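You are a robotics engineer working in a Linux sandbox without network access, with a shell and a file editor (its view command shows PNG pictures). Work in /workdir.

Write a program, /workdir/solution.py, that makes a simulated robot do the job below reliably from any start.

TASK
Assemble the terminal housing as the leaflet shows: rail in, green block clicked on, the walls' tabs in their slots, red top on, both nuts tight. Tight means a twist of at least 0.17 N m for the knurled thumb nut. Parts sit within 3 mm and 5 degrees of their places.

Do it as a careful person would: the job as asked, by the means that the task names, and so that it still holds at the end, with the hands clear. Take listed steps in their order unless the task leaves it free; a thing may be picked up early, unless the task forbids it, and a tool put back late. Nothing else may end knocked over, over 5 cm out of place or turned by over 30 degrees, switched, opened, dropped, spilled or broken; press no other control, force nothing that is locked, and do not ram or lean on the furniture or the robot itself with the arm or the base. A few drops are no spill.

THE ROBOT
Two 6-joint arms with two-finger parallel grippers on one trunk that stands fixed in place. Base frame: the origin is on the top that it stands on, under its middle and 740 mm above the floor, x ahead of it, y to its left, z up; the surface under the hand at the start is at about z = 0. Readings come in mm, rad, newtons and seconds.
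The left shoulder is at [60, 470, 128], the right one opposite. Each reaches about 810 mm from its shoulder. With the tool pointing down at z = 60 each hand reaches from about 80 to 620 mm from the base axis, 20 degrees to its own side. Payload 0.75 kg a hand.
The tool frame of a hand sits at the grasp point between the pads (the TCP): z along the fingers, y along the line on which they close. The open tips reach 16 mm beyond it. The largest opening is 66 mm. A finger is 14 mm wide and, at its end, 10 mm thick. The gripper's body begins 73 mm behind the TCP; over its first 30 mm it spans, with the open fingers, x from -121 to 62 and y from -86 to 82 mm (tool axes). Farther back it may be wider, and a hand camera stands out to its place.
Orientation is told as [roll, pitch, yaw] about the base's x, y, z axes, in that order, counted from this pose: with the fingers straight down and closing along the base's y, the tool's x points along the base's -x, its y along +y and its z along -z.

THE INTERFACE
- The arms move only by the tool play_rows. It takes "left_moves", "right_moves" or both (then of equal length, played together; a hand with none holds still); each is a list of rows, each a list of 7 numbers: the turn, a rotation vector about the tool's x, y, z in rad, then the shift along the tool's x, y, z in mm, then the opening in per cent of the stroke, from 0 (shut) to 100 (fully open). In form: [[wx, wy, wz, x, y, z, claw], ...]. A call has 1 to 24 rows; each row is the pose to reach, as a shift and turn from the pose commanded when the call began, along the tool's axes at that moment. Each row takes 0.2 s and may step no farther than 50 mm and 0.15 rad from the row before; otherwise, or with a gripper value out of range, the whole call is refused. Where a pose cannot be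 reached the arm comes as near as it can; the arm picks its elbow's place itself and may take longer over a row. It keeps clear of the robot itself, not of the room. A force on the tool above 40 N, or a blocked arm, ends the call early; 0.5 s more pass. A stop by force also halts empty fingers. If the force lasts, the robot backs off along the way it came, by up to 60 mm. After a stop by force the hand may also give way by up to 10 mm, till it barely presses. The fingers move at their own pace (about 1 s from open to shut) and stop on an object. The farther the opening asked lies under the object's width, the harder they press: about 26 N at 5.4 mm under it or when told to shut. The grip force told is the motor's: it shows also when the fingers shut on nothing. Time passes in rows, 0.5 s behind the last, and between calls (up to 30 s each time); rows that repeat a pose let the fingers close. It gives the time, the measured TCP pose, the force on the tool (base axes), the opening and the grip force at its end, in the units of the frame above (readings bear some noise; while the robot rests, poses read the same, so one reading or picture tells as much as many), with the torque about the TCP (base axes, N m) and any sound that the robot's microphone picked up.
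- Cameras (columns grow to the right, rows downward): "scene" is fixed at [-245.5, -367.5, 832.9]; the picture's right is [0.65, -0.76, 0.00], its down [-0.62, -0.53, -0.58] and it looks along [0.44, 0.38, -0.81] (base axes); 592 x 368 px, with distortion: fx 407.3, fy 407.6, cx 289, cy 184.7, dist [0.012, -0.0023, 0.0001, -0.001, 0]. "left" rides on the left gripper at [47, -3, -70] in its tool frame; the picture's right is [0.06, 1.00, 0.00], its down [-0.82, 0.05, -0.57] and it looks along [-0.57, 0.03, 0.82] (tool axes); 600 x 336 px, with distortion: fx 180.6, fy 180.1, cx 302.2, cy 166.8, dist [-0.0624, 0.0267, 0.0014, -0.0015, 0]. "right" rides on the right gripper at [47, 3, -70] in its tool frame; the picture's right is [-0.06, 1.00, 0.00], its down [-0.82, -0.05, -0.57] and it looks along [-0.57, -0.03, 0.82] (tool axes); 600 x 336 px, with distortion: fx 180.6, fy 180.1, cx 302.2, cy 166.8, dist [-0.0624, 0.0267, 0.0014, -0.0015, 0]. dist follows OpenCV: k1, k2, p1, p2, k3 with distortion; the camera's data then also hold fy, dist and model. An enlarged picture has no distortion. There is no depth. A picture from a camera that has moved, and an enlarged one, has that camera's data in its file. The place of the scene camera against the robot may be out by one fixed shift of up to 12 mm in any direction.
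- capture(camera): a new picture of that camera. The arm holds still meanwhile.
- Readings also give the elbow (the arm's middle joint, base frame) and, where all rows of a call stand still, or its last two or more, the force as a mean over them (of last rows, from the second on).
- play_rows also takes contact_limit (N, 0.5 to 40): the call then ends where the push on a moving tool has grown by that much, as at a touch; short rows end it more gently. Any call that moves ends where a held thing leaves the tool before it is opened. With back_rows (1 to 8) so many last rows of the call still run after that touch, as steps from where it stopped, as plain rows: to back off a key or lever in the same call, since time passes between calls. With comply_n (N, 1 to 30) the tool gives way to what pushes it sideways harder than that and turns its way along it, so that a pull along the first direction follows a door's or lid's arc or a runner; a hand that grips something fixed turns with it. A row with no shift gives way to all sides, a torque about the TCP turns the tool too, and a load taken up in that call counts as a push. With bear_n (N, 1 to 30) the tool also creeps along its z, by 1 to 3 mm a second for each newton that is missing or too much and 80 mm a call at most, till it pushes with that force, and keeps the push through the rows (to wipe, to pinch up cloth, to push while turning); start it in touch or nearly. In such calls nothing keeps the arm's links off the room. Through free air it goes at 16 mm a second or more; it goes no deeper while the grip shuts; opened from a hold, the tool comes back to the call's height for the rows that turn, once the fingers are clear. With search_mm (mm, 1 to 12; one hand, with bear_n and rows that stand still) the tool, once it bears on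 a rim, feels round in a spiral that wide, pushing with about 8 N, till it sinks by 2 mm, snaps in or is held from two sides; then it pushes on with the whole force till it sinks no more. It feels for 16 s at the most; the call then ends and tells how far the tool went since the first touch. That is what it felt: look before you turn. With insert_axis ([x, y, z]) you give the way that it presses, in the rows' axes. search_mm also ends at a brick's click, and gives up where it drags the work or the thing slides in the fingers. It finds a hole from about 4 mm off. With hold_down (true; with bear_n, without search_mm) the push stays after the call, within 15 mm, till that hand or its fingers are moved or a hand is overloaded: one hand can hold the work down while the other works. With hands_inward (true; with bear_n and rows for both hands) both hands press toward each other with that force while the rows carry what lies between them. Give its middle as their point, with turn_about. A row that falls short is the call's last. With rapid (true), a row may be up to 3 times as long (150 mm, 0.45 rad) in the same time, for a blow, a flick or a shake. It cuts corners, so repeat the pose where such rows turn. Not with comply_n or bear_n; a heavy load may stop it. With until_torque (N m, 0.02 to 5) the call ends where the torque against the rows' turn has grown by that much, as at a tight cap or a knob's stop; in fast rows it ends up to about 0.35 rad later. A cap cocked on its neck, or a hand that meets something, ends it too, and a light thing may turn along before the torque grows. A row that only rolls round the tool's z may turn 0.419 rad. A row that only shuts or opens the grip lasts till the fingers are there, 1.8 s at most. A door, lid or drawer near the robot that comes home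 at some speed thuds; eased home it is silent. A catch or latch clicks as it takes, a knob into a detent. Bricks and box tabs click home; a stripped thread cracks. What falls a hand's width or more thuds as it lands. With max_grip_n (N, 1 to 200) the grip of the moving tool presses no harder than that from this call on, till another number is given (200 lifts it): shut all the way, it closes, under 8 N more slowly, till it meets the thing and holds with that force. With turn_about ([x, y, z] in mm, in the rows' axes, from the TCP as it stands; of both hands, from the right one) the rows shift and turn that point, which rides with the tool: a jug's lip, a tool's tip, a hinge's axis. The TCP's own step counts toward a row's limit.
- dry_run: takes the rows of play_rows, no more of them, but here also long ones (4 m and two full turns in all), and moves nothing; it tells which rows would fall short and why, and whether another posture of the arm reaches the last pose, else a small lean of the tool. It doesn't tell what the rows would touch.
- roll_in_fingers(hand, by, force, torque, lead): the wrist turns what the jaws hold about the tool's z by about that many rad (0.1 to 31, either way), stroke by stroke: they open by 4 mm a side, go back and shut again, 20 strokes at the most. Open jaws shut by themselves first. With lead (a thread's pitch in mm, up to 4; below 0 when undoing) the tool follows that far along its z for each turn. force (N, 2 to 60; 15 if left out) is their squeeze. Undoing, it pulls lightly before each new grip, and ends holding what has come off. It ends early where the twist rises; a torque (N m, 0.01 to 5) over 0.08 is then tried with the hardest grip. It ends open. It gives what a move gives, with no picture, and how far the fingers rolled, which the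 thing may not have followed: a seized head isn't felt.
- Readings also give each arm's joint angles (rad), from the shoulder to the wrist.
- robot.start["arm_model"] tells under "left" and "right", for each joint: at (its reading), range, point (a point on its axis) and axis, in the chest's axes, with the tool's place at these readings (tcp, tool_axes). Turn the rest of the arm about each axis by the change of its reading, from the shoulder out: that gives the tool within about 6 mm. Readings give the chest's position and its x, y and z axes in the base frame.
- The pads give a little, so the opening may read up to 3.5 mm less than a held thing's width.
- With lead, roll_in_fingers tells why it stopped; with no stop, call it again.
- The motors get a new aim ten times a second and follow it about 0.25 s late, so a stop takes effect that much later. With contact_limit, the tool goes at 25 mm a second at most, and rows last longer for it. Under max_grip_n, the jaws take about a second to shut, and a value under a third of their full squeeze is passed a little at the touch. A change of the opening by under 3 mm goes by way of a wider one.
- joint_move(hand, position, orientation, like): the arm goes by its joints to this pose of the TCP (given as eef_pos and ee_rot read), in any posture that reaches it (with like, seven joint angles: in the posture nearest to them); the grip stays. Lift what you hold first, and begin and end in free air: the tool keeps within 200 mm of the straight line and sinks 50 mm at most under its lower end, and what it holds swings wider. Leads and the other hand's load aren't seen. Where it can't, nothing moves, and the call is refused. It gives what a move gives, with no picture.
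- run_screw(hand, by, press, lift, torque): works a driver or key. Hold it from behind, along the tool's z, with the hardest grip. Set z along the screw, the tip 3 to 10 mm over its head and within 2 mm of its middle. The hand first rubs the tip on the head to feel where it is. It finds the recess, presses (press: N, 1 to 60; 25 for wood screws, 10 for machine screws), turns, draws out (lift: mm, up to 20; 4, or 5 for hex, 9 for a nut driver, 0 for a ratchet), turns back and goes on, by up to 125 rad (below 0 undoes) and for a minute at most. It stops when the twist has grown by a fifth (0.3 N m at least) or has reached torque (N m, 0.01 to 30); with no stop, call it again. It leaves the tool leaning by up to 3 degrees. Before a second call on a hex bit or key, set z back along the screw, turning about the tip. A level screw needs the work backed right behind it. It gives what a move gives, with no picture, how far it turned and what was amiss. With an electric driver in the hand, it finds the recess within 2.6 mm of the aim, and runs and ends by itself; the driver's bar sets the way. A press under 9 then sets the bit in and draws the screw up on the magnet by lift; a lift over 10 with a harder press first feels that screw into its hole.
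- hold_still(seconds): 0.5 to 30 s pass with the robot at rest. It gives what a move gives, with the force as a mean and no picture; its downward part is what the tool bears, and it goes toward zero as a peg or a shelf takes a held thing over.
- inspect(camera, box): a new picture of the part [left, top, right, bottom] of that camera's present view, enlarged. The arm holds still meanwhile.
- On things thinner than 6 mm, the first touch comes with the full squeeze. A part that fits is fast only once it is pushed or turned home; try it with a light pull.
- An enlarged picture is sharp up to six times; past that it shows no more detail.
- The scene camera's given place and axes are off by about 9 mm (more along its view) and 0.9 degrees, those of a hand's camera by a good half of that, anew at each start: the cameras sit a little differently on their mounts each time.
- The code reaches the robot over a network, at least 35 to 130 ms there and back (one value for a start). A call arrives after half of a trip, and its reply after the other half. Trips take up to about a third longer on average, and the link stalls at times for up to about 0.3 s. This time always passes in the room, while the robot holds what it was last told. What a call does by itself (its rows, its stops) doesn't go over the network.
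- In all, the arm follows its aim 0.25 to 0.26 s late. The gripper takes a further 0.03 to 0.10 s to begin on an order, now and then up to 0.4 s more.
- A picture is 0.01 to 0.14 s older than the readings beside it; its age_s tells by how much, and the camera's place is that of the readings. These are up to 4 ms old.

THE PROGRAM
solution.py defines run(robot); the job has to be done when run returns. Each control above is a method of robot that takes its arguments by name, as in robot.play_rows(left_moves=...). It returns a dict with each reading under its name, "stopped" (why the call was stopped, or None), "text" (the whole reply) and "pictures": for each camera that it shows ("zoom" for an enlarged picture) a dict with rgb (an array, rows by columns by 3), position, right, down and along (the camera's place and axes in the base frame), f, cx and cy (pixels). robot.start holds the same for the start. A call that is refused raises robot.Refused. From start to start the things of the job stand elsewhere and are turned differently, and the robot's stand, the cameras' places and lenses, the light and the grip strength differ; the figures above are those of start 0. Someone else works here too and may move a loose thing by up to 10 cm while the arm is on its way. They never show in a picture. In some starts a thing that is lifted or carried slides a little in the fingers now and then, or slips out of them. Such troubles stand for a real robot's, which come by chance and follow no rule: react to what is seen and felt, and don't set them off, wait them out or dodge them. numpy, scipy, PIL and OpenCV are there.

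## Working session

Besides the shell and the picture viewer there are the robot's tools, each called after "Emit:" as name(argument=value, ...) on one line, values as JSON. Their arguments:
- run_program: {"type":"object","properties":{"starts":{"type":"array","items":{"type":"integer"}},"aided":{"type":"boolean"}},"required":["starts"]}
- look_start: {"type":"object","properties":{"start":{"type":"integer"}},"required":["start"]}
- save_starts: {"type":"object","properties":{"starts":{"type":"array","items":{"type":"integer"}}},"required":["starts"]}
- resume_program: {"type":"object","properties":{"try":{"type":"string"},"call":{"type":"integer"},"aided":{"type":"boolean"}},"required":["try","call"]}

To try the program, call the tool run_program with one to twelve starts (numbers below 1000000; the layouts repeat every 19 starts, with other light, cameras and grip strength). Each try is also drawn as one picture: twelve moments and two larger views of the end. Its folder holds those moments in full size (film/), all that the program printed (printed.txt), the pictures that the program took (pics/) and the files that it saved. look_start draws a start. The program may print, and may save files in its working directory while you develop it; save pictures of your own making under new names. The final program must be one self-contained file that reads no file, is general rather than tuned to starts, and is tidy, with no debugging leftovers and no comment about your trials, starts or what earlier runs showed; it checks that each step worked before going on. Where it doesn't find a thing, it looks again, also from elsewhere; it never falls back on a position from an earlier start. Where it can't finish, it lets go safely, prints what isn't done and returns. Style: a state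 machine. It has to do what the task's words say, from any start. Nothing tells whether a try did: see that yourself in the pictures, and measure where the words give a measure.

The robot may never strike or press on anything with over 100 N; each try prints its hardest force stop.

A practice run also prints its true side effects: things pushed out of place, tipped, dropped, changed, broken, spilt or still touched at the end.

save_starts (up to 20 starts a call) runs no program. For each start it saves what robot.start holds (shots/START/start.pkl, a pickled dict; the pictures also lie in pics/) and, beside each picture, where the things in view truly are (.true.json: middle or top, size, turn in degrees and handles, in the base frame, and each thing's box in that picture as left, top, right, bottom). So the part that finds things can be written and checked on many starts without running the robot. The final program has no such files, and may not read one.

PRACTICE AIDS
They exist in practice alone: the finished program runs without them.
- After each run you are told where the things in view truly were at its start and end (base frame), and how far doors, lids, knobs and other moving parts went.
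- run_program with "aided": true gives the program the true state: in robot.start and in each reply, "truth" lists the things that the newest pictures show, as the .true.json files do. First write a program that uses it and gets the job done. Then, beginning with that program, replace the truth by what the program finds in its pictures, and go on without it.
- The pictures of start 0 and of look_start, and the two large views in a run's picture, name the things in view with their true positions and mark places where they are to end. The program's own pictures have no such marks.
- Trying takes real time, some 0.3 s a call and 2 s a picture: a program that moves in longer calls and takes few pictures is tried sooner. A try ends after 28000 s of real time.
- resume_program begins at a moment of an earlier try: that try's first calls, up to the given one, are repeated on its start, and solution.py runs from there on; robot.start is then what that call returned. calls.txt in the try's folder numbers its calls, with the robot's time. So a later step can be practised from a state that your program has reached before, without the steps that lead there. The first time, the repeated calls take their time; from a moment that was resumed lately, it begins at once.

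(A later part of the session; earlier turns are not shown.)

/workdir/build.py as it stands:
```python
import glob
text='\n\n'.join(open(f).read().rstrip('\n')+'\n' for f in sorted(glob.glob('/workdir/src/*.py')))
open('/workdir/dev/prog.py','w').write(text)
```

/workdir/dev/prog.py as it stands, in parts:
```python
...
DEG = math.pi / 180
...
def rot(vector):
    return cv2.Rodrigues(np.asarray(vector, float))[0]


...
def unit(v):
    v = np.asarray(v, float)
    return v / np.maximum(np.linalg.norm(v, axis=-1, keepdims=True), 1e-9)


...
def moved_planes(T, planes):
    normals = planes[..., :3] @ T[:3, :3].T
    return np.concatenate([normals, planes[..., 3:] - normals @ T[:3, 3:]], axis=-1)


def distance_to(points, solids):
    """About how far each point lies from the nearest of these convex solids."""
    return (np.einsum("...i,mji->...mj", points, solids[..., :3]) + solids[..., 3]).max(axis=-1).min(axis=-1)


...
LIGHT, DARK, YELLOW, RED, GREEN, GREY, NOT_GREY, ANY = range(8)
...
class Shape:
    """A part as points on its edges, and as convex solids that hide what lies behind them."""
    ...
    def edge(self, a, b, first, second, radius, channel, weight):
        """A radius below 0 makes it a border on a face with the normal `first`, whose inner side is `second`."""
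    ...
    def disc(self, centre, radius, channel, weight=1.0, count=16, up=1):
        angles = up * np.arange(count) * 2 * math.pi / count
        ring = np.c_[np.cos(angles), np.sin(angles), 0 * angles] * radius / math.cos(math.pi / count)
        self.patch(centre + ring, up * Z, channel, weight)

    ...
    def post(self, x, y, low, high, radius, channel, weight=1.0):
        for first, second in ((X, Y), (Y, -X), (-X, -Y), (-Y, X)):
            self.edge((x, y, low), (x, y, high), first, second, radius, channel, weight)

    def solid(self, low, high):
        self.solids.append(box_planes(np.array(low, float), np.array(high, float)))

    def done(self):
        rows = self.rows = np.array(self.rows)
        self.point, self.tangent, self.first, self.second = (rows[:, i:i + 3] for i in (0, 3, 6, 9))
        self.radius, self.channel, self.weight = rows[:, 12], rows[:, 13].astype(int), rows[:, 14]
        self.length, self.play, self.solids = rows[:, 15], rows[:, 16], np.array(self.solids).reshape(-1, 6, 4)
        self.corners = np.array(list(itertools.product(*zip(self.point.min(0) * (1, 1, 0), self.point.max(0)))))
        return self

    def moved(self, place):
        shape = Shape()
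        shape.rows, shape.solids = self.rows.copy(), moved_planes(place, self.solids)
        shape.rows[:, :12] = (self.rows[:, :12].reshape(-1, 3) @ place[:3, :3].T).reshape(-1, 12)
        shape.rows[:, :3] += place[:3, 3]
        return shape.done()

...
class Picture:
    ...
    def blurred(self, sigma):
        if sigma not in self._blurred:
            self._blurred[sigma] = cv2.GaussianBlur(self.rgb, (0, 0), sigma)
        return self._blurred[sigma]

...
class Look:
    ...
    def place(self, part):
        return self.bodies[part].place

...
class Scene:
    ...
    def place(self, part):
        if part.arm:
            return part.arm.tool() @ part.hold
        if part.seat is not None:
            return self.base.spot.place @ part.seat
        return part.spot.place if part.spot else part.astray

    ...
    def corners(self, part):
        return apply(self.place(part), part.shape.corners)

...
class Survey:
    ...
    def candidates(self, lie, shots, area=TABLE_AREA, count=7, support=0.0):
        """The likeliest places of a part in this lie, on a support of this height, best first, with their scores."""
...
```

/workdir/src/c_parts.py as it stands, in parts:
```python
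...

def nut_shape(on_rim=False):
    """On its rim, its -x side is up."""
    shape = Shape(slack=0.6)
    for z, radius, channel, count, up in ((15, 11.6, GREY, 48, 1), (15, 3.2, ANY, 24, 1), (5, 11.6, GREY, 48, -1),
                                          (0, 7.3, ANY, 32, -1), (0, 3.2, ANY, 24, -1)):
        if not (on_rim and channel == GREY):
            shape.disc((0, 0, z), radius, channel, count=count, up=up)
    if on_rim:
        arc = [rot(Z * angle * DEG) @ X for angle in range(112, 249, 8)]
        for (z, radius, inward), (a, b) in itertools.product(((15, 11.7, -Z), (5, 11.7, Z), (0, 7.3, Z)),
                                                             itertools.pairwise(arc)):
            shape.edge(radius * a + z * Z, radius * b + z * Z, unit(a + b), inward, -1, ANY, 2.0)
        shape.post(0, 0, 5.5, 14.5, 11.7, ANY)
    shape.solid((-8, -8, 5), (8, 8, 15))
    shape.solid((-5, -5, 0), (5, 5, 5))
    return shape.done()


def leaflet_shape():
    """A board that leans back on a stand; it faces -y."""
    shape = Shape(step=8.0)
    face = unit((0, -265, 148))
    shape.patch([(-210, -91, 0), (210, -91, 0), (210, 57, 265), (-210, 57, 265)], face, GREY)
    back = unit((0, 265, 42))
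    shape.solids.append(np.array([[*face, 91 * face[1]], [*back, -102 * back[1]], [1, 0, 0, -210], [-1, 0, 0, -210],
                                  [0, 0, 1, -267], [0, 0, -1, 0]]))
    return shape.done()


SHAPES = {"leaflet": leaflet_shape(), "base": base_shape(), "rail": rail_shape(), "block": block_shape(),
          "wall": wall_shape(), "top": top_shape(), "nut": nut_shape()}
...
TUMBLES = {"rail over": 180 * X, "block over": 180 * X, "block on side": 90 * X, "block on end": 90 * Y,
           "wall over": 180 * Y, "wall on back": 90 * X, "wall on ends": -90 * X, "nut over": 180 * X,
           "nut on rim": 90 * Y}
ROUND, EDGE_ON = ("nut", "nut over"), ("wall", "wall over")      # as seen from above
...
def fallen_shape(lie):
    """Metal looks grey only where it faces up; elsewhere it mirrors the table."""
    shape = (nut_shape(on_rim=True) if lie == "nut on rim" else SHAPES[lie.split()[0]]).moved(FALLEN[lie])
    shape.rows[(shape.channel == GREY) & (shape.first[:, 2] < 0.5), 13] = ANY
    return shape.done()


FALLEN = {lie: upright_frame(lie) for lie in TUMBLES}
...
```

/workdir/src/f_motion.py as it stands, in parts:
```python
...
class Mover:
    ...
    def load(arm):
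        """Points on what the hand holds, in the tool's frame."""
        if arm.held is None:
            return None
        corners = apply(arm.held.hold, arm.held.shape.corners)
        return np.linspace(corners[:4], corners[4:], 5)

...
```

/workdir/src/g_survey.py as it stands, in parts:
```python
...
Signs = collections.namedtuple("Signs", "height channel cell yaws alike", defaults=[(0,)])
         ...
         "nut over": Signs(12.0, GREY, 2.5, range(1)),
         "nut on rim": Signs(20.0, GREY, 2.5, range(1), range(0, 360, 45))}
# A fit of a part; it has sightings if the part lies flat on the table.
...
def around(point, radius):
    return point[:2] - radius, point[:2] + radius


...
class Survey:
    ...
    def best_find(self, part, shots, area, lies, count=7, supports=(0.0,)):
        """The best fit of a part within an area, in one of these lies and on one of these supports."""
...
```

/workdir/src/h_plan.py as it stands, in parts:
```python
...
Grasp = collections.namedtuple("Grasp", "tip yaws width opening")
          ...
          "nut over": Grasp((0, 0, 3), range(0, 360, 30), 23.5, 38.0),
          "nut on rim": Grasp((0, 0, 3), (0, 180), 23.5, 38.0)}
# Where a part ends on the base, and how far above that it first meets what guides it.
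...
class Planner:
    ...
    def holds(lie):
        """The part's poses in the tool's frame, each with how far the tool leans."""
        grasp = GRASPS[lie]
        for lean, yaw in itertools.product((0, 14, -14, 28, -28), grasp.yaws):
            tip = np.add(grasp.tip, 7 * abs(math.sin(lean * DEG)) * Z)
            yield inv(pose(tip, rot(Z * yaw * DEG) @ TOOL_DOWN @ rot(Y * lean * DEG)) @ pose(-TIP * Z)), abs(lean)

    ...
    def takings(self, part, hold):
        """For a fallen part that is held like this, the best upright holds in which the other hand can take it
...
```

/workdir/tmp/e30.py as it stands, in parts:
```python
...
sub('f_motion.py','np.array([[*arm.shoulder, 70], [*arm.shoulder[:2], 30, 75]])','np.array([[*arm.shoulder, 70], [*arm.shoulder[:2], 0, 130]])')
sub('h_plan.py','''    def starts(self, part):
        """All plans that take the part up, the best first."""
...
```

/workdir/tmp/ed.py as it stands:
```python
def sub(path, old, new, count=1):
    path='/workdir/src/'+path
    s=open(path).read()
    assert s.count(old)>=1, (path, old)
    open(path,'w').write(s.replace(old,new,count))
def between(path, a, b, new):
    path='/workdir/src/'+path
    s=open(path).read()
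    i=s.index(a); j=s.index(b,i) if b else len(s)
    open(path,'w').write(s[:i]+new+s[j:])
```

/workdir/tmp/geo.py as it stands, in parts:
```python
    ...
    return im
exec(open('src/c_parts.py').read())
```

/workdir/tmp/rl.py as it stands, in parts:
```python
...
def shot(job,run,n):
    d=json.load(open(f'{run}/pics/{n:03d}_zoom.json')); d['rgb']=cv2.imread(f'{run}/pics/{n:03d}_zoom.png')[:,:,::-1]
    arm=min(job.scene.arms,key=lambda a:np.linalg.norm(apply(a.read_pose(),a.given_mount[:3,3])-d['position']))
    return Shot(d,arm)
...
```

View /workdir/tmp/a.png

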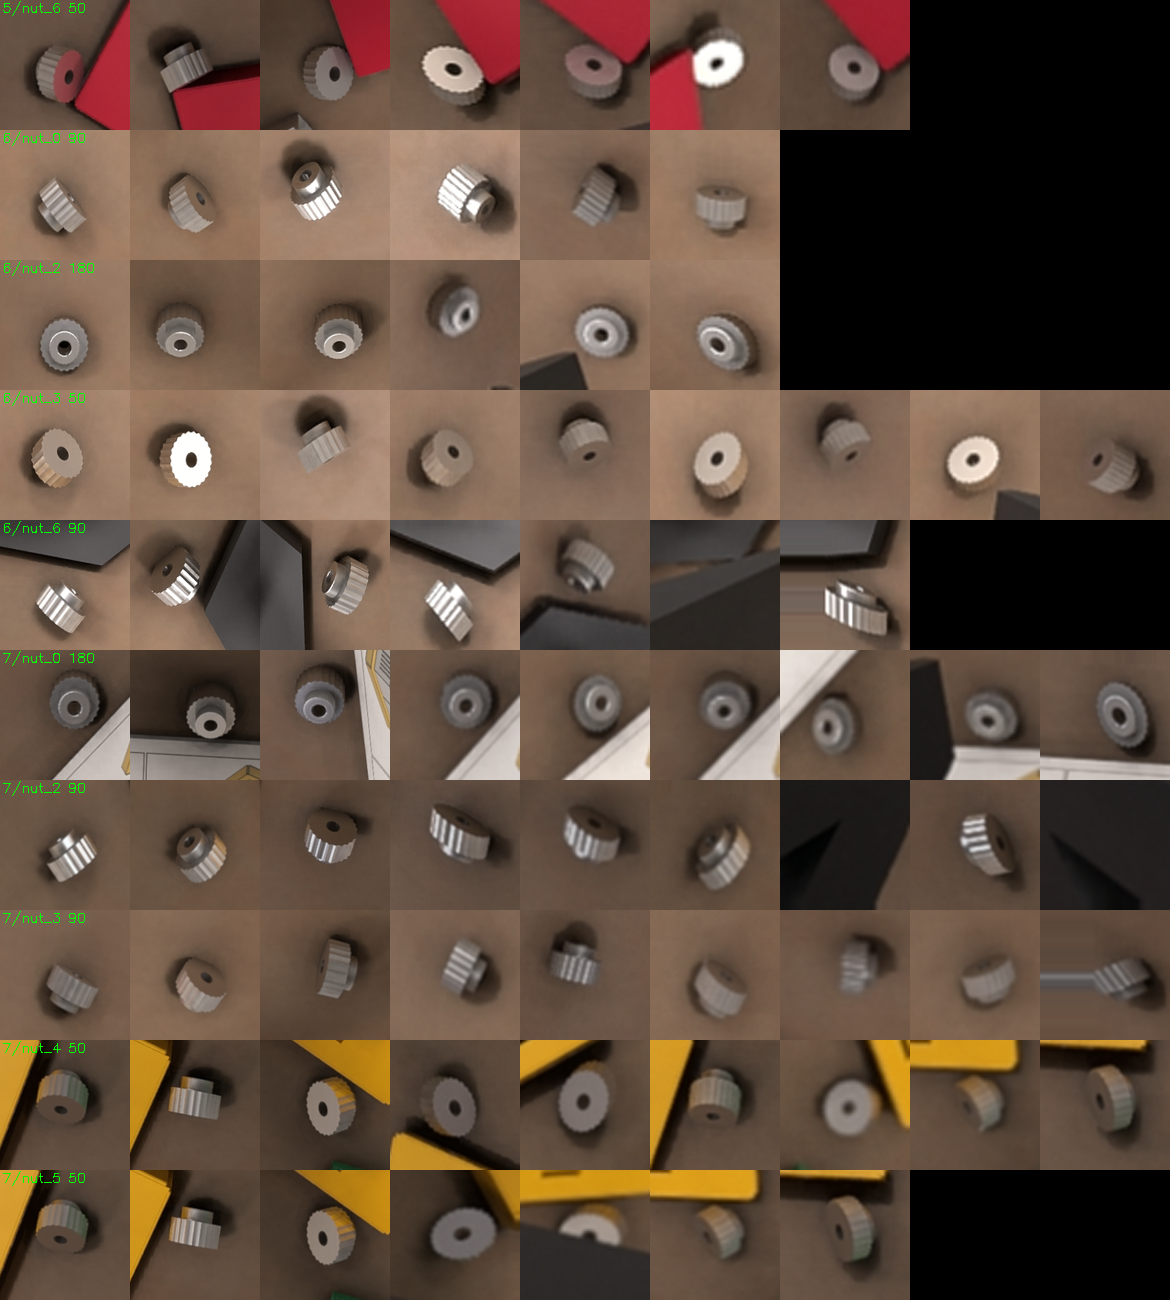

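```bash
cd /workdir; cat > tmp/e31.py <<'E'
from ed import *
between('c_parts.py','def nut_shape(','def leaflet_shape','''def nut_shape(tilt=0):
    """Where it is tilted, its -x side is up."""
    shape = Shape(slack=0.6)
    for z, radius, channel, count, up in ((15, 11.6, GREY, 48, 1), (15, 3.2, ANY, 24, 1), (5, 11.6, GREY, 48, -1),
                                          (0, 7.3, ANY, 32, -1), (0, 3.2, ANY, 24, -1)):
        if channel == ANY or not tilt or (tilt < 90 and up > 0):
            shape.disc((0, 0, z), radius, channel, count=count, up=up)
    if tilt:
        arc = [rot(Z * angle * DEG) @ X for angle in range(112, 249, 8)]
        for (z, radius, inward), (a, b) in itertools.product(((15, 11.7, -Z), (5, 11.7, Z), (0, 7.3, Z)),
                                                             itertools.pairwise(arc)):
            shape.edge(radius * a + z * Z, radius * b + z * Z, unit(a + b), inward, -1, ANY, 2.0)
        shape.post(0, 0, 5.5, 14.5, 11.7, ANY)
    shape.solid((-8, -8, 5), (8, 8, 15))
    shape.solid((-5, -5, 0), (5, 5, 5))
    return shape.done()


''')
sub('c_parts.py','''           "nut on rim": 90 * Y}''','''           "nut on rim": 90 * Y, "nut aslant": 50 * Y}''')
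sub('c_parts.py','''    shape = (nut_shape(on_rim=True) if lie == "nut on rim" else SHAPES[lie.split()[0]]).moved(FALLEN[lie])
    shape.rows[(shape.channel == GREY) & (shape.first[:, 2] < 0.5), 13] = ANY''','''    kind = lie.split()[0]
    shape = (nut_shape(TUMBLES[lie][1]) if kind == "nut" else SHAPES[kind]).moved(FALLEN[lie])
    shape.rows[(shape.channel == GREY) & (shape.first[:, 2] < 0.7), 13] = ANY''')
sub('g_survey.py','''         "nut on rim": Signs(20.0, GREY, 2.5, range(1), range(0, 360, 45))}''','''         "nut on rim": Signs(18.0, GREY, 2.5, range(1), range(0, 360, 45)),
         "nut aslant": Signs(14.0, GREY, 2.5, range(1), range(0, 360, 45))}''')
sub('h_plan.py','''          "nut on rim": Grasp((0, 0, 3), (0, 180), 23.5, 38.0)}''','''          "nut on rim": Grasp((0, 0, 3), (0, 180), 23.5, 38.0),
          "nut aslant": Grasp((1, 0, 3), (0, 180), 23.5, 38.0)}''')
E
cd tmp; python3 e31.py; cd ..; python3 build.py; cat > tmp/n2.py <<'E'
from rl import *
import sys
print(FALLEN['nut aslant'], FALLEN['nut on rim'], SHAPES['nut aslant'].corners[[0,-1]])
LIE={0:'nut',180:'nut over',90:'nut on rim',50:'nut aslant'}
for f in sorted(glob.glob('/workdir/runs/028*/nut_*.pkl')):
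    job,part,last,views,close,point,ts=pickle.load(open(f,'rb'))
    t=ts[-1]; out=[]; t0=time.time()
    for lie in part.lies:
        fd=job.finder.best_find(part,close,around(point,part.size+40),[lie],2)
        out.append('%s %.2f'%(lie[4:],fd.merit)+(' %2.0f'%np.linalg.norm(fd.place[:2,3]-t['centre'][:2]) if fd.merit else '   '))
    print(f[-11:-4],'%3d'%t['tilt'],' | '.join(out),'%.1fs'%(time.time()-t0))
print([ (c,np.round(h[:3,2],2)) for c,h,a in job.planner.takings(type('P',(),dict(lie='nut aslant',kind='nut')),next(job.planner.holds('nut aslant'))[0])])
for h,l in job.planner.holds('nut aslant'): print(l,len(job.planner.takings(type('P',(),dict(lie='nut aslant',kind='nut')),h)),np.round((h@FALLEN['nut aslant'])[:3,2],2))
E
cd tmp; python3 n2.py
```

```text
[[ 0.6  0.   0.8 -7.1]
 [ 0.   1.   0.  -0. ]
 [-0.8  0.   0.6  5.7]
 [ 0.   0.   0.   1. ]] [[ 0.   0.   1.  -7.5]
 [ 0.   1.   0.  -0. ]
 [-1.   0.   0.  11.6]
 [ 0.   0.   0.   1. ]] [[-11.8 -11.6   0. ]
 [ 11.8  11.6  24.2]]
5/nut_1   0  1.00  5 | over 0.00    | on rim 0.00    | aslant 0.72 74 13.9s
5/nut_2   0  0.98  6 | over 0.69  8 | on rim 0.00    | aslant 0.00    9.3s
5/nut_3   0  0.99  5 | over 0.00    | on rim 0.00    | aslant 0.00    8.9s
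5/nut_4   0  0.97  6 | over 0.69  6 | on rim 0.00    | aslant 0.64 21 10.1s
5/nut_5   0  1.00  5 | over 0.00    | on rim 0.66 18 | aslant 0.64 18 10.0s
5/nut_6  50  0.00    | over 0.00    | on rim 0.66  9 | aslant 0.88  4 10.0s
6/nut_0  90  0.00    | over 0.00    | on rim 0.97  7 | aslant 0.69  9 8.7s
6/nut_1   0  0.99  6 | over 0.64  9 | on rim 0.00    | aslant 0.00    9.6s
6/nut_2 180  0.86  7 | over 0.97  9 | on rim 0.68  7 | aslant 0.00    10.8s
6/nut_3  50  0.00    | over 0.00    | on rim 0.64 18 | aslant 0.81  4 9.7s
6/nut_4   0  0.99  8 | over 0.00    | on rim 0.00    | aslant 0.00    9.8s
6/nut_6  90  0.00    | over 0.00    | on rim 0.96  8 | aslant 0.00    16.6s
7/nut_0 180  0.88 12 | over 0.98  9 | on rim 0.65 22 | aslant 0.70  8 18.4s
7/nut_2  90  0.00    | over 0.00    | on rim 0.96  3 | aslant 0.72  5 10.7s
7/nut_3  90  0.00    | over 0.00    | on rim 0.95  7 | aslant 0.00    8.5s
7/nut_4  50  0.00    | over 0.00    | on rim 0.00    | aslant 0.97  3 10.5s
7/nut_5  50  0.00    | over 0.00    | on rim 0.64 15 | aslant 0.96  3 9.5s
[]
0 0 [-0.8  0.  -0.6]
0 0 [ 0.8 -0.  -0.6]
14 0 [-0.6  0.  -0.8]
14 0 [ 0.9 -0.  -0.4]
14 0 [-0.9  0.  -0.4]
14 0 [ 0.6 -0.  -0.8]
28 0 [-0.4  0.  -0.9]
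28 0 [ 1.  -0.  -0.2]
28 0 [-1.   0.  -0.2]
28 0 [ 0.4 -0.  -0.9]
```

```bash
cd /workdir; cat > tmp/n3.py <<'E'
from rl import *
import sys
tint0=prog.tint
def t_rough(shot,lie):
    rgb=shot.blurred(0.7); light=rgb.mean(2)
    g=np.hypot(cv2.Sobel(light,-1,1,0),cv2.Sobel(light,-1,0,1))/8/(cv2.GaussianBlur(light,(0,0),4)+25)
    return np.clip(g/0.05,0,1)
def t_mix(shot,lie): return np.maximum(tint0(shot,lie),t_rough(shot,lie))
def t_sum(shot,lie): return np.clip(tint0(shot,lie)+t_rough(shot,lie),0,1)
def t_bright(shot,lie):
    rgb=shot.blurred(0.7); light=rgb.mean(2)
    back=cv2.medianBlur(np.clip(light,0,255).astype(np.uint8),61).astype(np.float32)
    return np.clip(tint0(shot,lie)+np.clip((light/(back+5)-1.0)/0.4,0,1),0,1)
for f in sorted(glob.glob('/workdir/runs/028*/nut_*.pkl')):
    job,part,last,views,close,point,ts=pickle.load(open(f,'rb'))
    t=ts[-1]; out=[]
    for fn in (tint0,t_rough,t_mix,t_sum,t_bright):
        prog.tint=fn; o=''
        for shots,area in (views[0],views[-1]):
            C=job.finder.candidates('nut on rim',shots,area,12)
            C=[c for c in C if np.linalg.norm(c[0][:2,3])>65 and all(np.linalg.norm(c[0][:2,3]-a.shoulder[:2])>115 for a in job.scene.arms) and distance_to(c[0][:3,3][None]+10*Z,moved_planes(job.scene.place(job.scene.leaflet),SHAPES['leaflet'].solids))[0]>5]
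            k=[i for i,c in enumerate(C) if np.linalg.norm(c[0][:2,3]-t['centre'][:2])<25]
            o+=' %d/%d:%.2f'%(k[0],len(C),C[k[0]][1]) if k else ' -/%d     '%len(C)
        out.append(o)
    print(f[-11:-4],'%3d'%t['tilt'],'%3.0f'%np.linalg.norm(last[:2]-t['centre'][:2]),'|'.join(out))
E
cd tmp; python3 n3.py
```

```text
5/nut_1   0  50  0/3:0.85 0/4:0.87| 0/5:0.46 5/7:0.37| 0/6:0.63 0/8:0.64| 0/6:0.59 0/8:0.63| 0/3:0.85 0/6:0.88
5/nut_2   0   7  0/1:0.81 0/4:0.81| 0/1:0.46 -/6     | 0/1:0.66 0/8:0.58| 0/1:0.56 1/8:0.53| 0/1:0.81 0/6:0.81
5/nut_3   0  66  0/3:0.86 0/4:0.88| 0/8:0.45 -/7     | 0/8:0.65 0/8:0.58| 0/8:0.59 0/9:0.57| 0/3:0.86 0/6:0.89
5/nut_4   0   6  0/1:0.78 0/4:0.81| 0/2:0.47 -/7     | 0/2:0.65 0/8:0.57| 0/2:0.54 2/9:0.51| 0/1:0.78 0/5:0.81
5/nut_5   0  51  0/3:0.86 0/5:0.88| 1/10:0.39 -/5     | 0/10:0.64 0/7:0.56| 0/10:0.61 2/8:0.54| 0/3:0.86 0/6:0.88
5/nut_6  50 220  -/0      0/4:0.76| -/0      4/7:0.40| -/0      0/9:0.62| -/0      0/9:0.63| -/0      0/6:0.84
6/nut_0  90 171  0/1:0.55 0/7:0.61| 0/3:0.60 1/7:0.44| 0/2:0.48 0/4:0.62| 0/3:0.39 0/8:0.60| 0/1:0.55 0/6:0.62
6/nut_1   0   6  0/1:0.78 0/5:0.80| 0/5:0.47 -/5     | 0/5:0.64 0/5:0.58| 0/6:0.55 1/8:0.51| 0/1:0.79 0/5:0.80
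6/nut_2 180 202  -/0      0/7:0.81| -/6      1/6:0.52| -/4      0/5:0.59| -/7      1/9:0.56| -/0      0/5:0.81
6/nut_3  50  69  0/1:0.36 0/5:0.61| 0/5:0.50 -/7     | 0/4:0.52 2/6:0.42| 0/4:0.47 -/9     | 0/1:0.48 0/5:0.63
6/nut_4   0  28  0/1:0.79 0/6:0.83| 0/7:0.43 2/7:0.41| 0/5:0.65 1/4:0.58| 0/6:0.55 1/8:0.52| 0/2:0.79 0/6:0.84
6/nut_6  90  76  0/1:0.55 0/7:0.64| 0/4:0.43 1/7:0.43| 0/5:0.41 1/5:0.48| 1/6:0.31 7/9:0.47| 0/1:0.55 0/6:0.66
7/nut_0 180  20  0/1:0.83 0/3:0.72| 0/6:0.56 1/6:0.45| 0/6:0.64 0/5:0.48| 0/6:0.60 3/5:0.43| 0/1:0.83 0/4:0.72
7/nut_2  90 174  0/1:0.53 0/2:0.68| 0/3:0.50 0/6:0.50| 0/2:0.56 0/6:0.56| 0/2:0.47 0/6:0.56| 0/1:0.56 0/6:0.72
7/nut_3  90  74  0/3:0.63 0/3:0.63| 0/2:0.62 3/6:0.40| 0/4:0.64 0/5:0.55| 0/6:0.55 0/5:0.54| 0/3:0.63 0/5:0.65
7/nut_4  50 116  0/1:0.65 0/2:0.32| 0/12:0.42 4/5:0.42| 0/12:0.57 0/5:0.46| 0/12:0.54 0/5:0.44| 0/1:0.76 0/5:0.47
7/nut_5  50 285  -/1      1/3:0.32| -/6      5/6:0.41| -/6      1/6:0.46| -/9      2/5:0.43| -/1      1/5:0.47
```

```bash
cd /workdir; awk '$1>=690' runs/026_start4/notes.txt | grep -vE "settle|check|locate" | cut -c1-150 | head -90
```

```text
741 == CHOOSE
741 !! CHOOSE no nut within reach
741 == RECOVER
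743 == CHOOSE
743 == SEARCH
749 == CHOOSE
749 == SEARCH
756 == CHOOSE
756 !! CHOOSE no nut within reach
756 == RECOVER
758 == CHOOSE
758 == FINISH
760 == DONE
```

```bash
cd /workdir; awk '$1>=445 && $1<=741' runs/026_start4/notes.txt | grep -vE "settle|check|== (CHOOSE|RECOVER|SEARCH)|\] \[\]" | cut -c1-140 | head -70
```

```text
445 locate nut [0.00] [[nut on rim 0.87 [141.4 119.9 0.0] 100.99 0.26] [nut on rim 0.84 [141.4 119.8 0.0] 100.72 0.26] [nut on rim 0.75 [139
445 locate nut [10.00 26.00 48.00 72.00] [[nut on rim 0.93 [141.0 118.7 0.2] 100.58 1.21] [nut on rim 0.92 [141.0 118.8 0.4] 100.59 0.98] [n
445 == FETCH nut right 1.24 stage
463 grip 21.40 32.50 [-0.1 0.1 -0.3]
464 == HAND_OVER
465 hold nut 0.97 [-0.9 0.1 0.7 -0.1 -0.5 -0.2]
475 take 21.30 32.70
479 == BRING
480 DROP nut [230.2 51.7 283.9] 91.27
482 !! BRING the held thing left the tool
521 locate nut [0.00] [[nut on rim 0.69 [642.3 71.0 0.0] 96.39 0.26] [nut over 0.69 [648.3 65.1 0.0] 0.00 0.26] [nut 0.69 [645.2 65.5 0.0] 0
557 locate nut [0.00] [[nut on rim 0.75 [501.5 60.9 -0.0] 94.76 0.26] [nut on rim 0.74 [508.4 61.4 0.0] 94.27 0.26] [nut on rim 0.71 [479.7 
557 == FETCH nut right 1.19 
571 grip 22.20 33.30 [-1.1 0.4 -0.6]
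572 == BRING
573 hold nut 0.98 [-0.2 0.1 0.0 -0.0 0.2 0.0]
577 relate nut 1 [95.8 81.6] [96.9 100.0] [-1.5 -1.0 -0.7 0.2 -0.1 0.0] base [0.6 -1.1 -0.0]
577 == ALIGN
580 relate nut 1 [94.4 77.6] [100.0 97.6] [-0.1 -0.2 0.0 0.1 -0.3 0.0] base [0.1 -0.2 -0.0]
581 aligned [-0.2 0.0 -1.5]
581 == INSERT
582 in 6.59 [-0.9 0.6]
582 == THREAD
585 relate nut 1 [98.9 77.3] [100.0 96.7] [-0.3 -1.9 -0.5 -0.4 -0.0 -0.3] base [-0.3 -0.3 0.3]
585 !! THREAD the nut is askew in the fingers
588 == STAGE
590 hold nut 0.98 [-0.9 -0.1 0.9 -0.1 0.1 -0.0]
593 staged -1.56
594 hold nut 0.98 [0.4 -0.0 -0.6 0.1 -0.5 -0.0]
598 == FETCH nut left 1.79 
608 grip 22.60 33.60 [0.9 -0.3 -0.1]
609 == BRING
610 hold nut 0.98 [0.3 0.0 -0.4 -0.0 -0.2 -0.0]
614 relate nut 1 [64.7 98.1] [100.0 100.0] [1.6 2.9 -0.5 0.6 -0.4 -0.2] base [-1.1 0.2 0.2]
614 !! BRING the nut is askew in the fingers
617 == STAGE
619 hold nut 0.98 [1.5 -0.0 0.1 0.0 -0.0 0.0]
622 staged -0.16
623 hold nut 0.98 [0.3 -0.0 -0.6 0.1 -0.2 0.0]
627 == FETCH nut left 1.40 
643 grip 22.70 33.10 [-1.6 -0.3 -3.0]
644 == BRING
645 hold nut 0.98 [0.0 -0.0 -0.3 0.2 0.0 -0.0]
652 relate nut 1 [77.4 98.1] [100.0 100.0] [-1.0 -1.7 -0.3 -0.2 0.2 -0.1] base [-0.5 0.3 0.1]
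652 == ALIGN
655 relate nut 1 [78.5 98.1] [100.0 100.0] [-0.0 0.5 -0.0 -0.2 0.2 -0.1] base [-0.0 0.1 0.1]
657 aligned [-0.3 -0.4 0.4]
657 == INSERT
658 in 7.35 [-0.7 0.4]
658 == THREAD
661 relate nut 1 [76.1 94.1] [100.0 100.0] [-0.3 -0.8 -0.1 -0.3 0.5 -0.1] base [-0.4 0.1 0.1]
661 thread [-0.4 -1.6 7.2]
662 == SCREW
667 relate nut 1 [76.5 95.4] [0.0 69.1] [-1.8 1.0 -1.0 -0.2 -0.4 -0.0] base [0.0 0.1 -0.1]
667 relate nut 3 [76.0 95.5] [0.0 68.5] [-1.4 1.1 -0.4 -0.3 -0.3 -0.0] base [0.0 0.1 -0.1]
667 relate nut 6 [76.0 95.5] [0.0 68.5] [-1.4 1.1 -0.4 -0.3 -0.3 -0.0] base [0.0 0.1 -0.1]
671 !! SCREW the fingers did not close on the nut
677 == VERIFY
679 relate nut 1 [75.8 95.8] [0.0 0.0] [-0.0 -0.0 0.0 -0.0 0.0 0.0] base [0.4 -0.4 0.1]
679 relate nut 3 [75.1 95.8] [0.0 0.0] [-0.0 -0.0 0.0 -0.0 0.0 0.0] base [0.4 -0.4 0.1]
679 relate nut 6 [75.1 95.8] [0.0 0.0] [-0.0 -0.0 0.0 -0.0 0.0 0.0] base [0.4 -0.4 0.1]
679 !! VERIFY the nut is not in its seat
694 locate nut [0.00] [[nut on rim 0.80 [247.2 82.2 -0.0] -40.86 0.26] [nut on rim 0.71 [254.5 76.8 -0.0] -87.61 0.26]]
708 locate nut [0.00] [[nut on rim 0.72 [259.9 102.3 0.0] -139.40 0.26] [nut on rim 0.71 [263.0 94.1 -0.0] 138.01 0.26]]
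734 locate nut [0.00] [[nut on rim 0.67 [486.4 71.8 -0.0] -107.86 0.26]]
741 locate nut [0.00] [[nut on rim 0.70 [480.7 64.3 -0.0] -86.15 0.26]]
741 !! CHOOSE no nut within reach
```

```bash
cd /workdir; ls runs | tr '\n' ' ' | cut -c1-1500; echo; grep -A6 "def thread" old/src_ctx5/i_job.py | head -12; for f in runs/*/notes.txt; do grep -HE " thread " $f; done | sed 's/runs.//; s/.notes.txt//' | cut -c1-70 | tail -60 | column -c 200
```

```text
002_start1 003_start0 004_start0 005_start0 006_start0 007_start0 007_start1 007_start4 008_start0 009_start1 010_start0 011_start0 011_start9 012_start13 012_start16 012_start22 012_start33 012_start45 012_start5 013_start0 014_start0 015_start0 016_start0 017_start0 018_start0 018_start1 019_start2 019_start3 019_start4 019_start5 019_start6 019_start7 020_start102 020_start103 020_start104 020_start105 020_start106 020_start107 020_start108 020_start98 021_start109 021_start110 021_start111 021_start112 021_start113 021_start114 021_start115 021_start116 021_start117 021_start118 021_start119 021_start120 022_start121 022_start122 022_start123 022_start124 023_start110 024_start110 025_start110 026_start1 026_start2 026_start3 026_start4 027_start2 028_start5 028_start6 028_start7 

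    def thread(self):
        """Gives the nut a first turn, once it is seen to sit on its stud."""
        arm, part = self.plan.arm, self.plan.part
        arm.press(self.above_seat(self.height()), 4.0)
        self.scene.base.loosen(0.7, 0.005)
        error = self.measure()
        note("thread", error[:3])bash: column: command not found
```

```bash
cd /workdir; for f in runs/*/notes.txt; do grep -HE -A9 " thread " $f | grep -E " thread | stroke |!!" | head -40; done | sed 's/runs.//; s/.notes.txt//' | cut -c1-60 | paste - - - | tail -40; grep -h "" runs/02[012]*/printed.txt | sed 's/[0-9.]\+/#/g' | sort | uniq -c | sort -rn | cut -c1-150
```

```text
018_start0:268 thread 6.24 4.96 4.96 2.74	018_start0-276 stroke 5.68 2.74 0.12 22.50 None	018_start0-285 stroke 4.93 2.75 0.08 22.30 None
018_start1:271 thread 7.21 6.00 6.20 2.74	018_start1-280 stroke 5.71 2.74 0.11 21.50 None	018_start1-289 stroke 5.10 2.75 0.02 21.30 None
018_start1:438 thread 6.54 5.54 5.54 2.75	018_start1-448 stroke 5.72 2.74 0.06 21.20 None	019_start2:300 thread 6.68 5.68 5.79 2.59
019_start2-309 stroke 5.98 2.59 0.11 23.00 None	019_start2:403 thread 6.03 5.33 5.93 2.59	019_start2-413 stroke 5.96 2.59 0.10 21.40 None
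019_start4:287 thread 6.83 5.74 5.64 2.59	019_start4-297 stroke 5.82 2.58 0.11 21.40 None	019_start4:390 thread 7.00 6.30 6.60 2.59
019_start4-401 stroke 5.97 2.59 0.10 22.60 None	019_start5:332 thread 6.03 5.24 5.24 2.60	019_start5-343 stroke 5.80 2.59 0.04 22.40 None
019_start5:441 thread 7.38 6.35 6.44 2.59	019_start5-451 stroke 5.92 2.59 0.06 23.00 None	019_start6:356 thread 6.39 5.69 5.69 2.60
019_start6-366 stroke 6.62 2.59 0.08 22.80 None	019_start6:483 thread 5.81 4.01 4.42 2.59	019_start6-492 stroke 5.01 2.59 0.11 23.00 None
019_start7:326 thread 6.07 4.51 4.59 2.59	019_start7-335 stroke 5.84 2.58 0.11 22.80 None	020_start102:317 thread 6.34 5.21 5.20 2.59
020_start102-325 stroke 5.86 2.60 0.14 22.40 None	020_start102:424 thread 6.25 5.01 5.20 2.59	020_start102-434 stroke 5.50 2.59 0.16 23.00 None
020_start103:329 thread 6.50 5.38 5.48 2.59	020_start103-338 stroke 6.24 2.58 0.08 22.60 None	020_start103:434 thread 6.44 5.54 5.74 2.59
020_start103-445 stroke 5.23 2.59 0.11 23.10 None	020_start104:319 thread 5.52 4.62 5.13 2.59	020_start104-328 stroke 5.36 2.59 0.09 23.20 None
020_start104:473 thread 6.64 5.53 5.63 2.60	020_start104-483 stroke 5.59 2.60 0.11 23.00 None	020_start105:297 thread 6.17 4.86 4.86 2.59
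020_start105-307 stroke 5.65 2.59 0.09 22.80 None	020_start105:404 thread 7.81 5.77 5.87 2.58	020_start105-415 stroke 5.48 2.59 0.12 23.00 None
020_start106:309 thread 6.50 5.34 5.54 2.59	020_start106-320 stroke 5.94 2.58 0.08 22.70 None	020_start106:429 thread 5.84 4.76 4.96 2.59
020_start106-438 stroke 5.71 2.58 0.09 22.90 None	020_start107:310 thread 6.25 5.87 6.07 2.59	020_start107-322 stroke 5.41 2.58 0.06 22.90 None
020_start107:426 thread 7.95 7.57 10.75 2.59	020_start107:449 thread 7.03 6.17 6.47 2.59	020_start107-459 stroke 5.49 2.59 0.11 22.80 None
020_start108:411 thread 6.77 5.99 6.20 2.59	020_start108-421 stroke 5.86 2.59 0.12 22.80 None	020_start108:548 thread 6.04 4.77 5.08 2.60
020_start108-558 stroke 6.07 2.59 0.13 22.80 None	020_start98:294 thread 6.69 5.48 5.58 2.59	020_start98-303 stroke 6.19 2.59 0.10 21.30 None
020_start98:399 thread 8.45 6.56 6.66 2.59	020_start98-410 stroke 6.02 2.59 0.11 22.90 None	021_start109:339 thread 6.10 5.12 5.64 2.59
021_start109-347 stroke 5.59 21.90	021_start109:485 thread 6.83 5.73 5.83 2.60	021_start109-497 stroke 5.60 21.10
021_start110:290 thread 7.09 6.15 6.03 2.59	021_start110-300 stroke 5.71 22.80	021_start110:455 thread 6.08 5.53 5.69 2.59
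021_start111:382 thread 6.21 5.10 5.20 2.59	021_start111-390 stroke 5.79 22.00	021_start111:560 thread 6.14 5.43 5.44 2.59
021_start111-570 stroke 5.64 22.90	021_start112:293 thread 6.17 5.26 5.26 2.59	021_start112-300 stroke 5.46 22.80
021_start112:433 thread 9.42 7.83 8.21 2.59	021_start112-444 stroke 6.67 23.00	021_start113:294 thread 6.09 4.90 4.90 2.60
021_start113-302 stroke 5.68 23.00	021_start113:440 thread 6.63 5.28 5.28 2.60	021_start113-448 stroke 5.82 22.80
021_start115:325 thread 6.17 5.37 5.47 2.59	021_start115-335 stroke 5.60 23.20	021_start115:459 thread 6.76 6.37 6.47 2.59
021_start115-469 stroke 6.51 22.90	021_start116:337 thread 7.45 6.84 7.31 2.59	021_start116-350 stroke 6.04 22.60
021_start116:482 thread 5.64 4.95 5.06 2.59	021_start116-491 stroke 5.26 22.50	021_start117:288 thread 6.32 5.24 5.44 2.59
021_start117-299 stroke 5.68 22.20	021_start117:435 thread 6.46 5.18 5.28 2.59	021_start117-444 stroke 5.64 22.50
021_start118:303 thread 6.40 5.61 5.59 2.59	021_start118-311 stroke 5.46 21.20	021_start118:462 thread 7.28 6.28 6.38 2.60
021_start118-471 stroke 5.73 22.70	021_start119:350 thread 6.47 5.46 5.48 2.59	021_start119-358 stroke 5.86 22.90
021_start119:477 thread 6.88 6.10 6.06 2.59	021_start119-485 stroke 5.76 22.70	021_start120:334 thread 6.25 5.47 5.57 2.59
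021_start120-342 stroke 5.79 21.70	021_start120:494 thread 6.42 6.02 6.99 2.59	021_start120-502 !! BRING the base does not show
026_start1:602 thread [-0.6 -0.1 6.0]	026_start1-611 stroke 7.05 22.90	026_start1:715 thread [-0.0 0.2 6.2]
026_start1-726 stroke 5.50 23.00	026_start3:614 thread [0.4 0.1 6.8]	026_start3-626 stroke 5.98 22.10
026_start4:661 thread [-0.4 -1.6 7.2]	026_start4-671 !! SCREW the fingers did not close on the nut	
     43 A nut is turned with # N m#
     20 The housing is assembled and both nuts are tight#
     14 FETCH: the rail is not where it was
     13 FETCH: the nut is not where it was
      7 SCREW: the left hand finds no way
      3 SEARCH: a base is not to be seen
      3 Not done: nut
      3 FETCH: the block is not where it was
      2 FETCH: stopped in row # (left hand): the held thing left the tool; the commanded pose is now the measured one
      2 BRING: the base does not show
      2 ALIGN: the base does not show
      1 The top slipped from the left hand#
      1 The rail slipped from the right hand#
      1 The nut slipped from the left hand#
      1 The left hand did not get clear: stopped in row # (left hand): the held thing left the tool; the commanded pose is now the measured one
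      1 The block slipped from the left hand#
      1 STAGE: something is in the way on the table
      1 SEARCH: a wall is not to be seen
      1 SCREW: the nut does not show on its stud
      1 SCREW: the nut does not run down
      1 Not done: rail, block, wall, wall, top, nut, nut
      1 INSERT: the base does not show
      1 FETCH: the wall is not where it was
      1 FETCH: stopped in row # (right hand): the held thing left the tool; the commanded pose is now the measured one
      1 CHOOSE: no wall within reach
      1 BRING: stopped in row # (left hand): the held thing left the tool; the commanded pose is now the measured one
```

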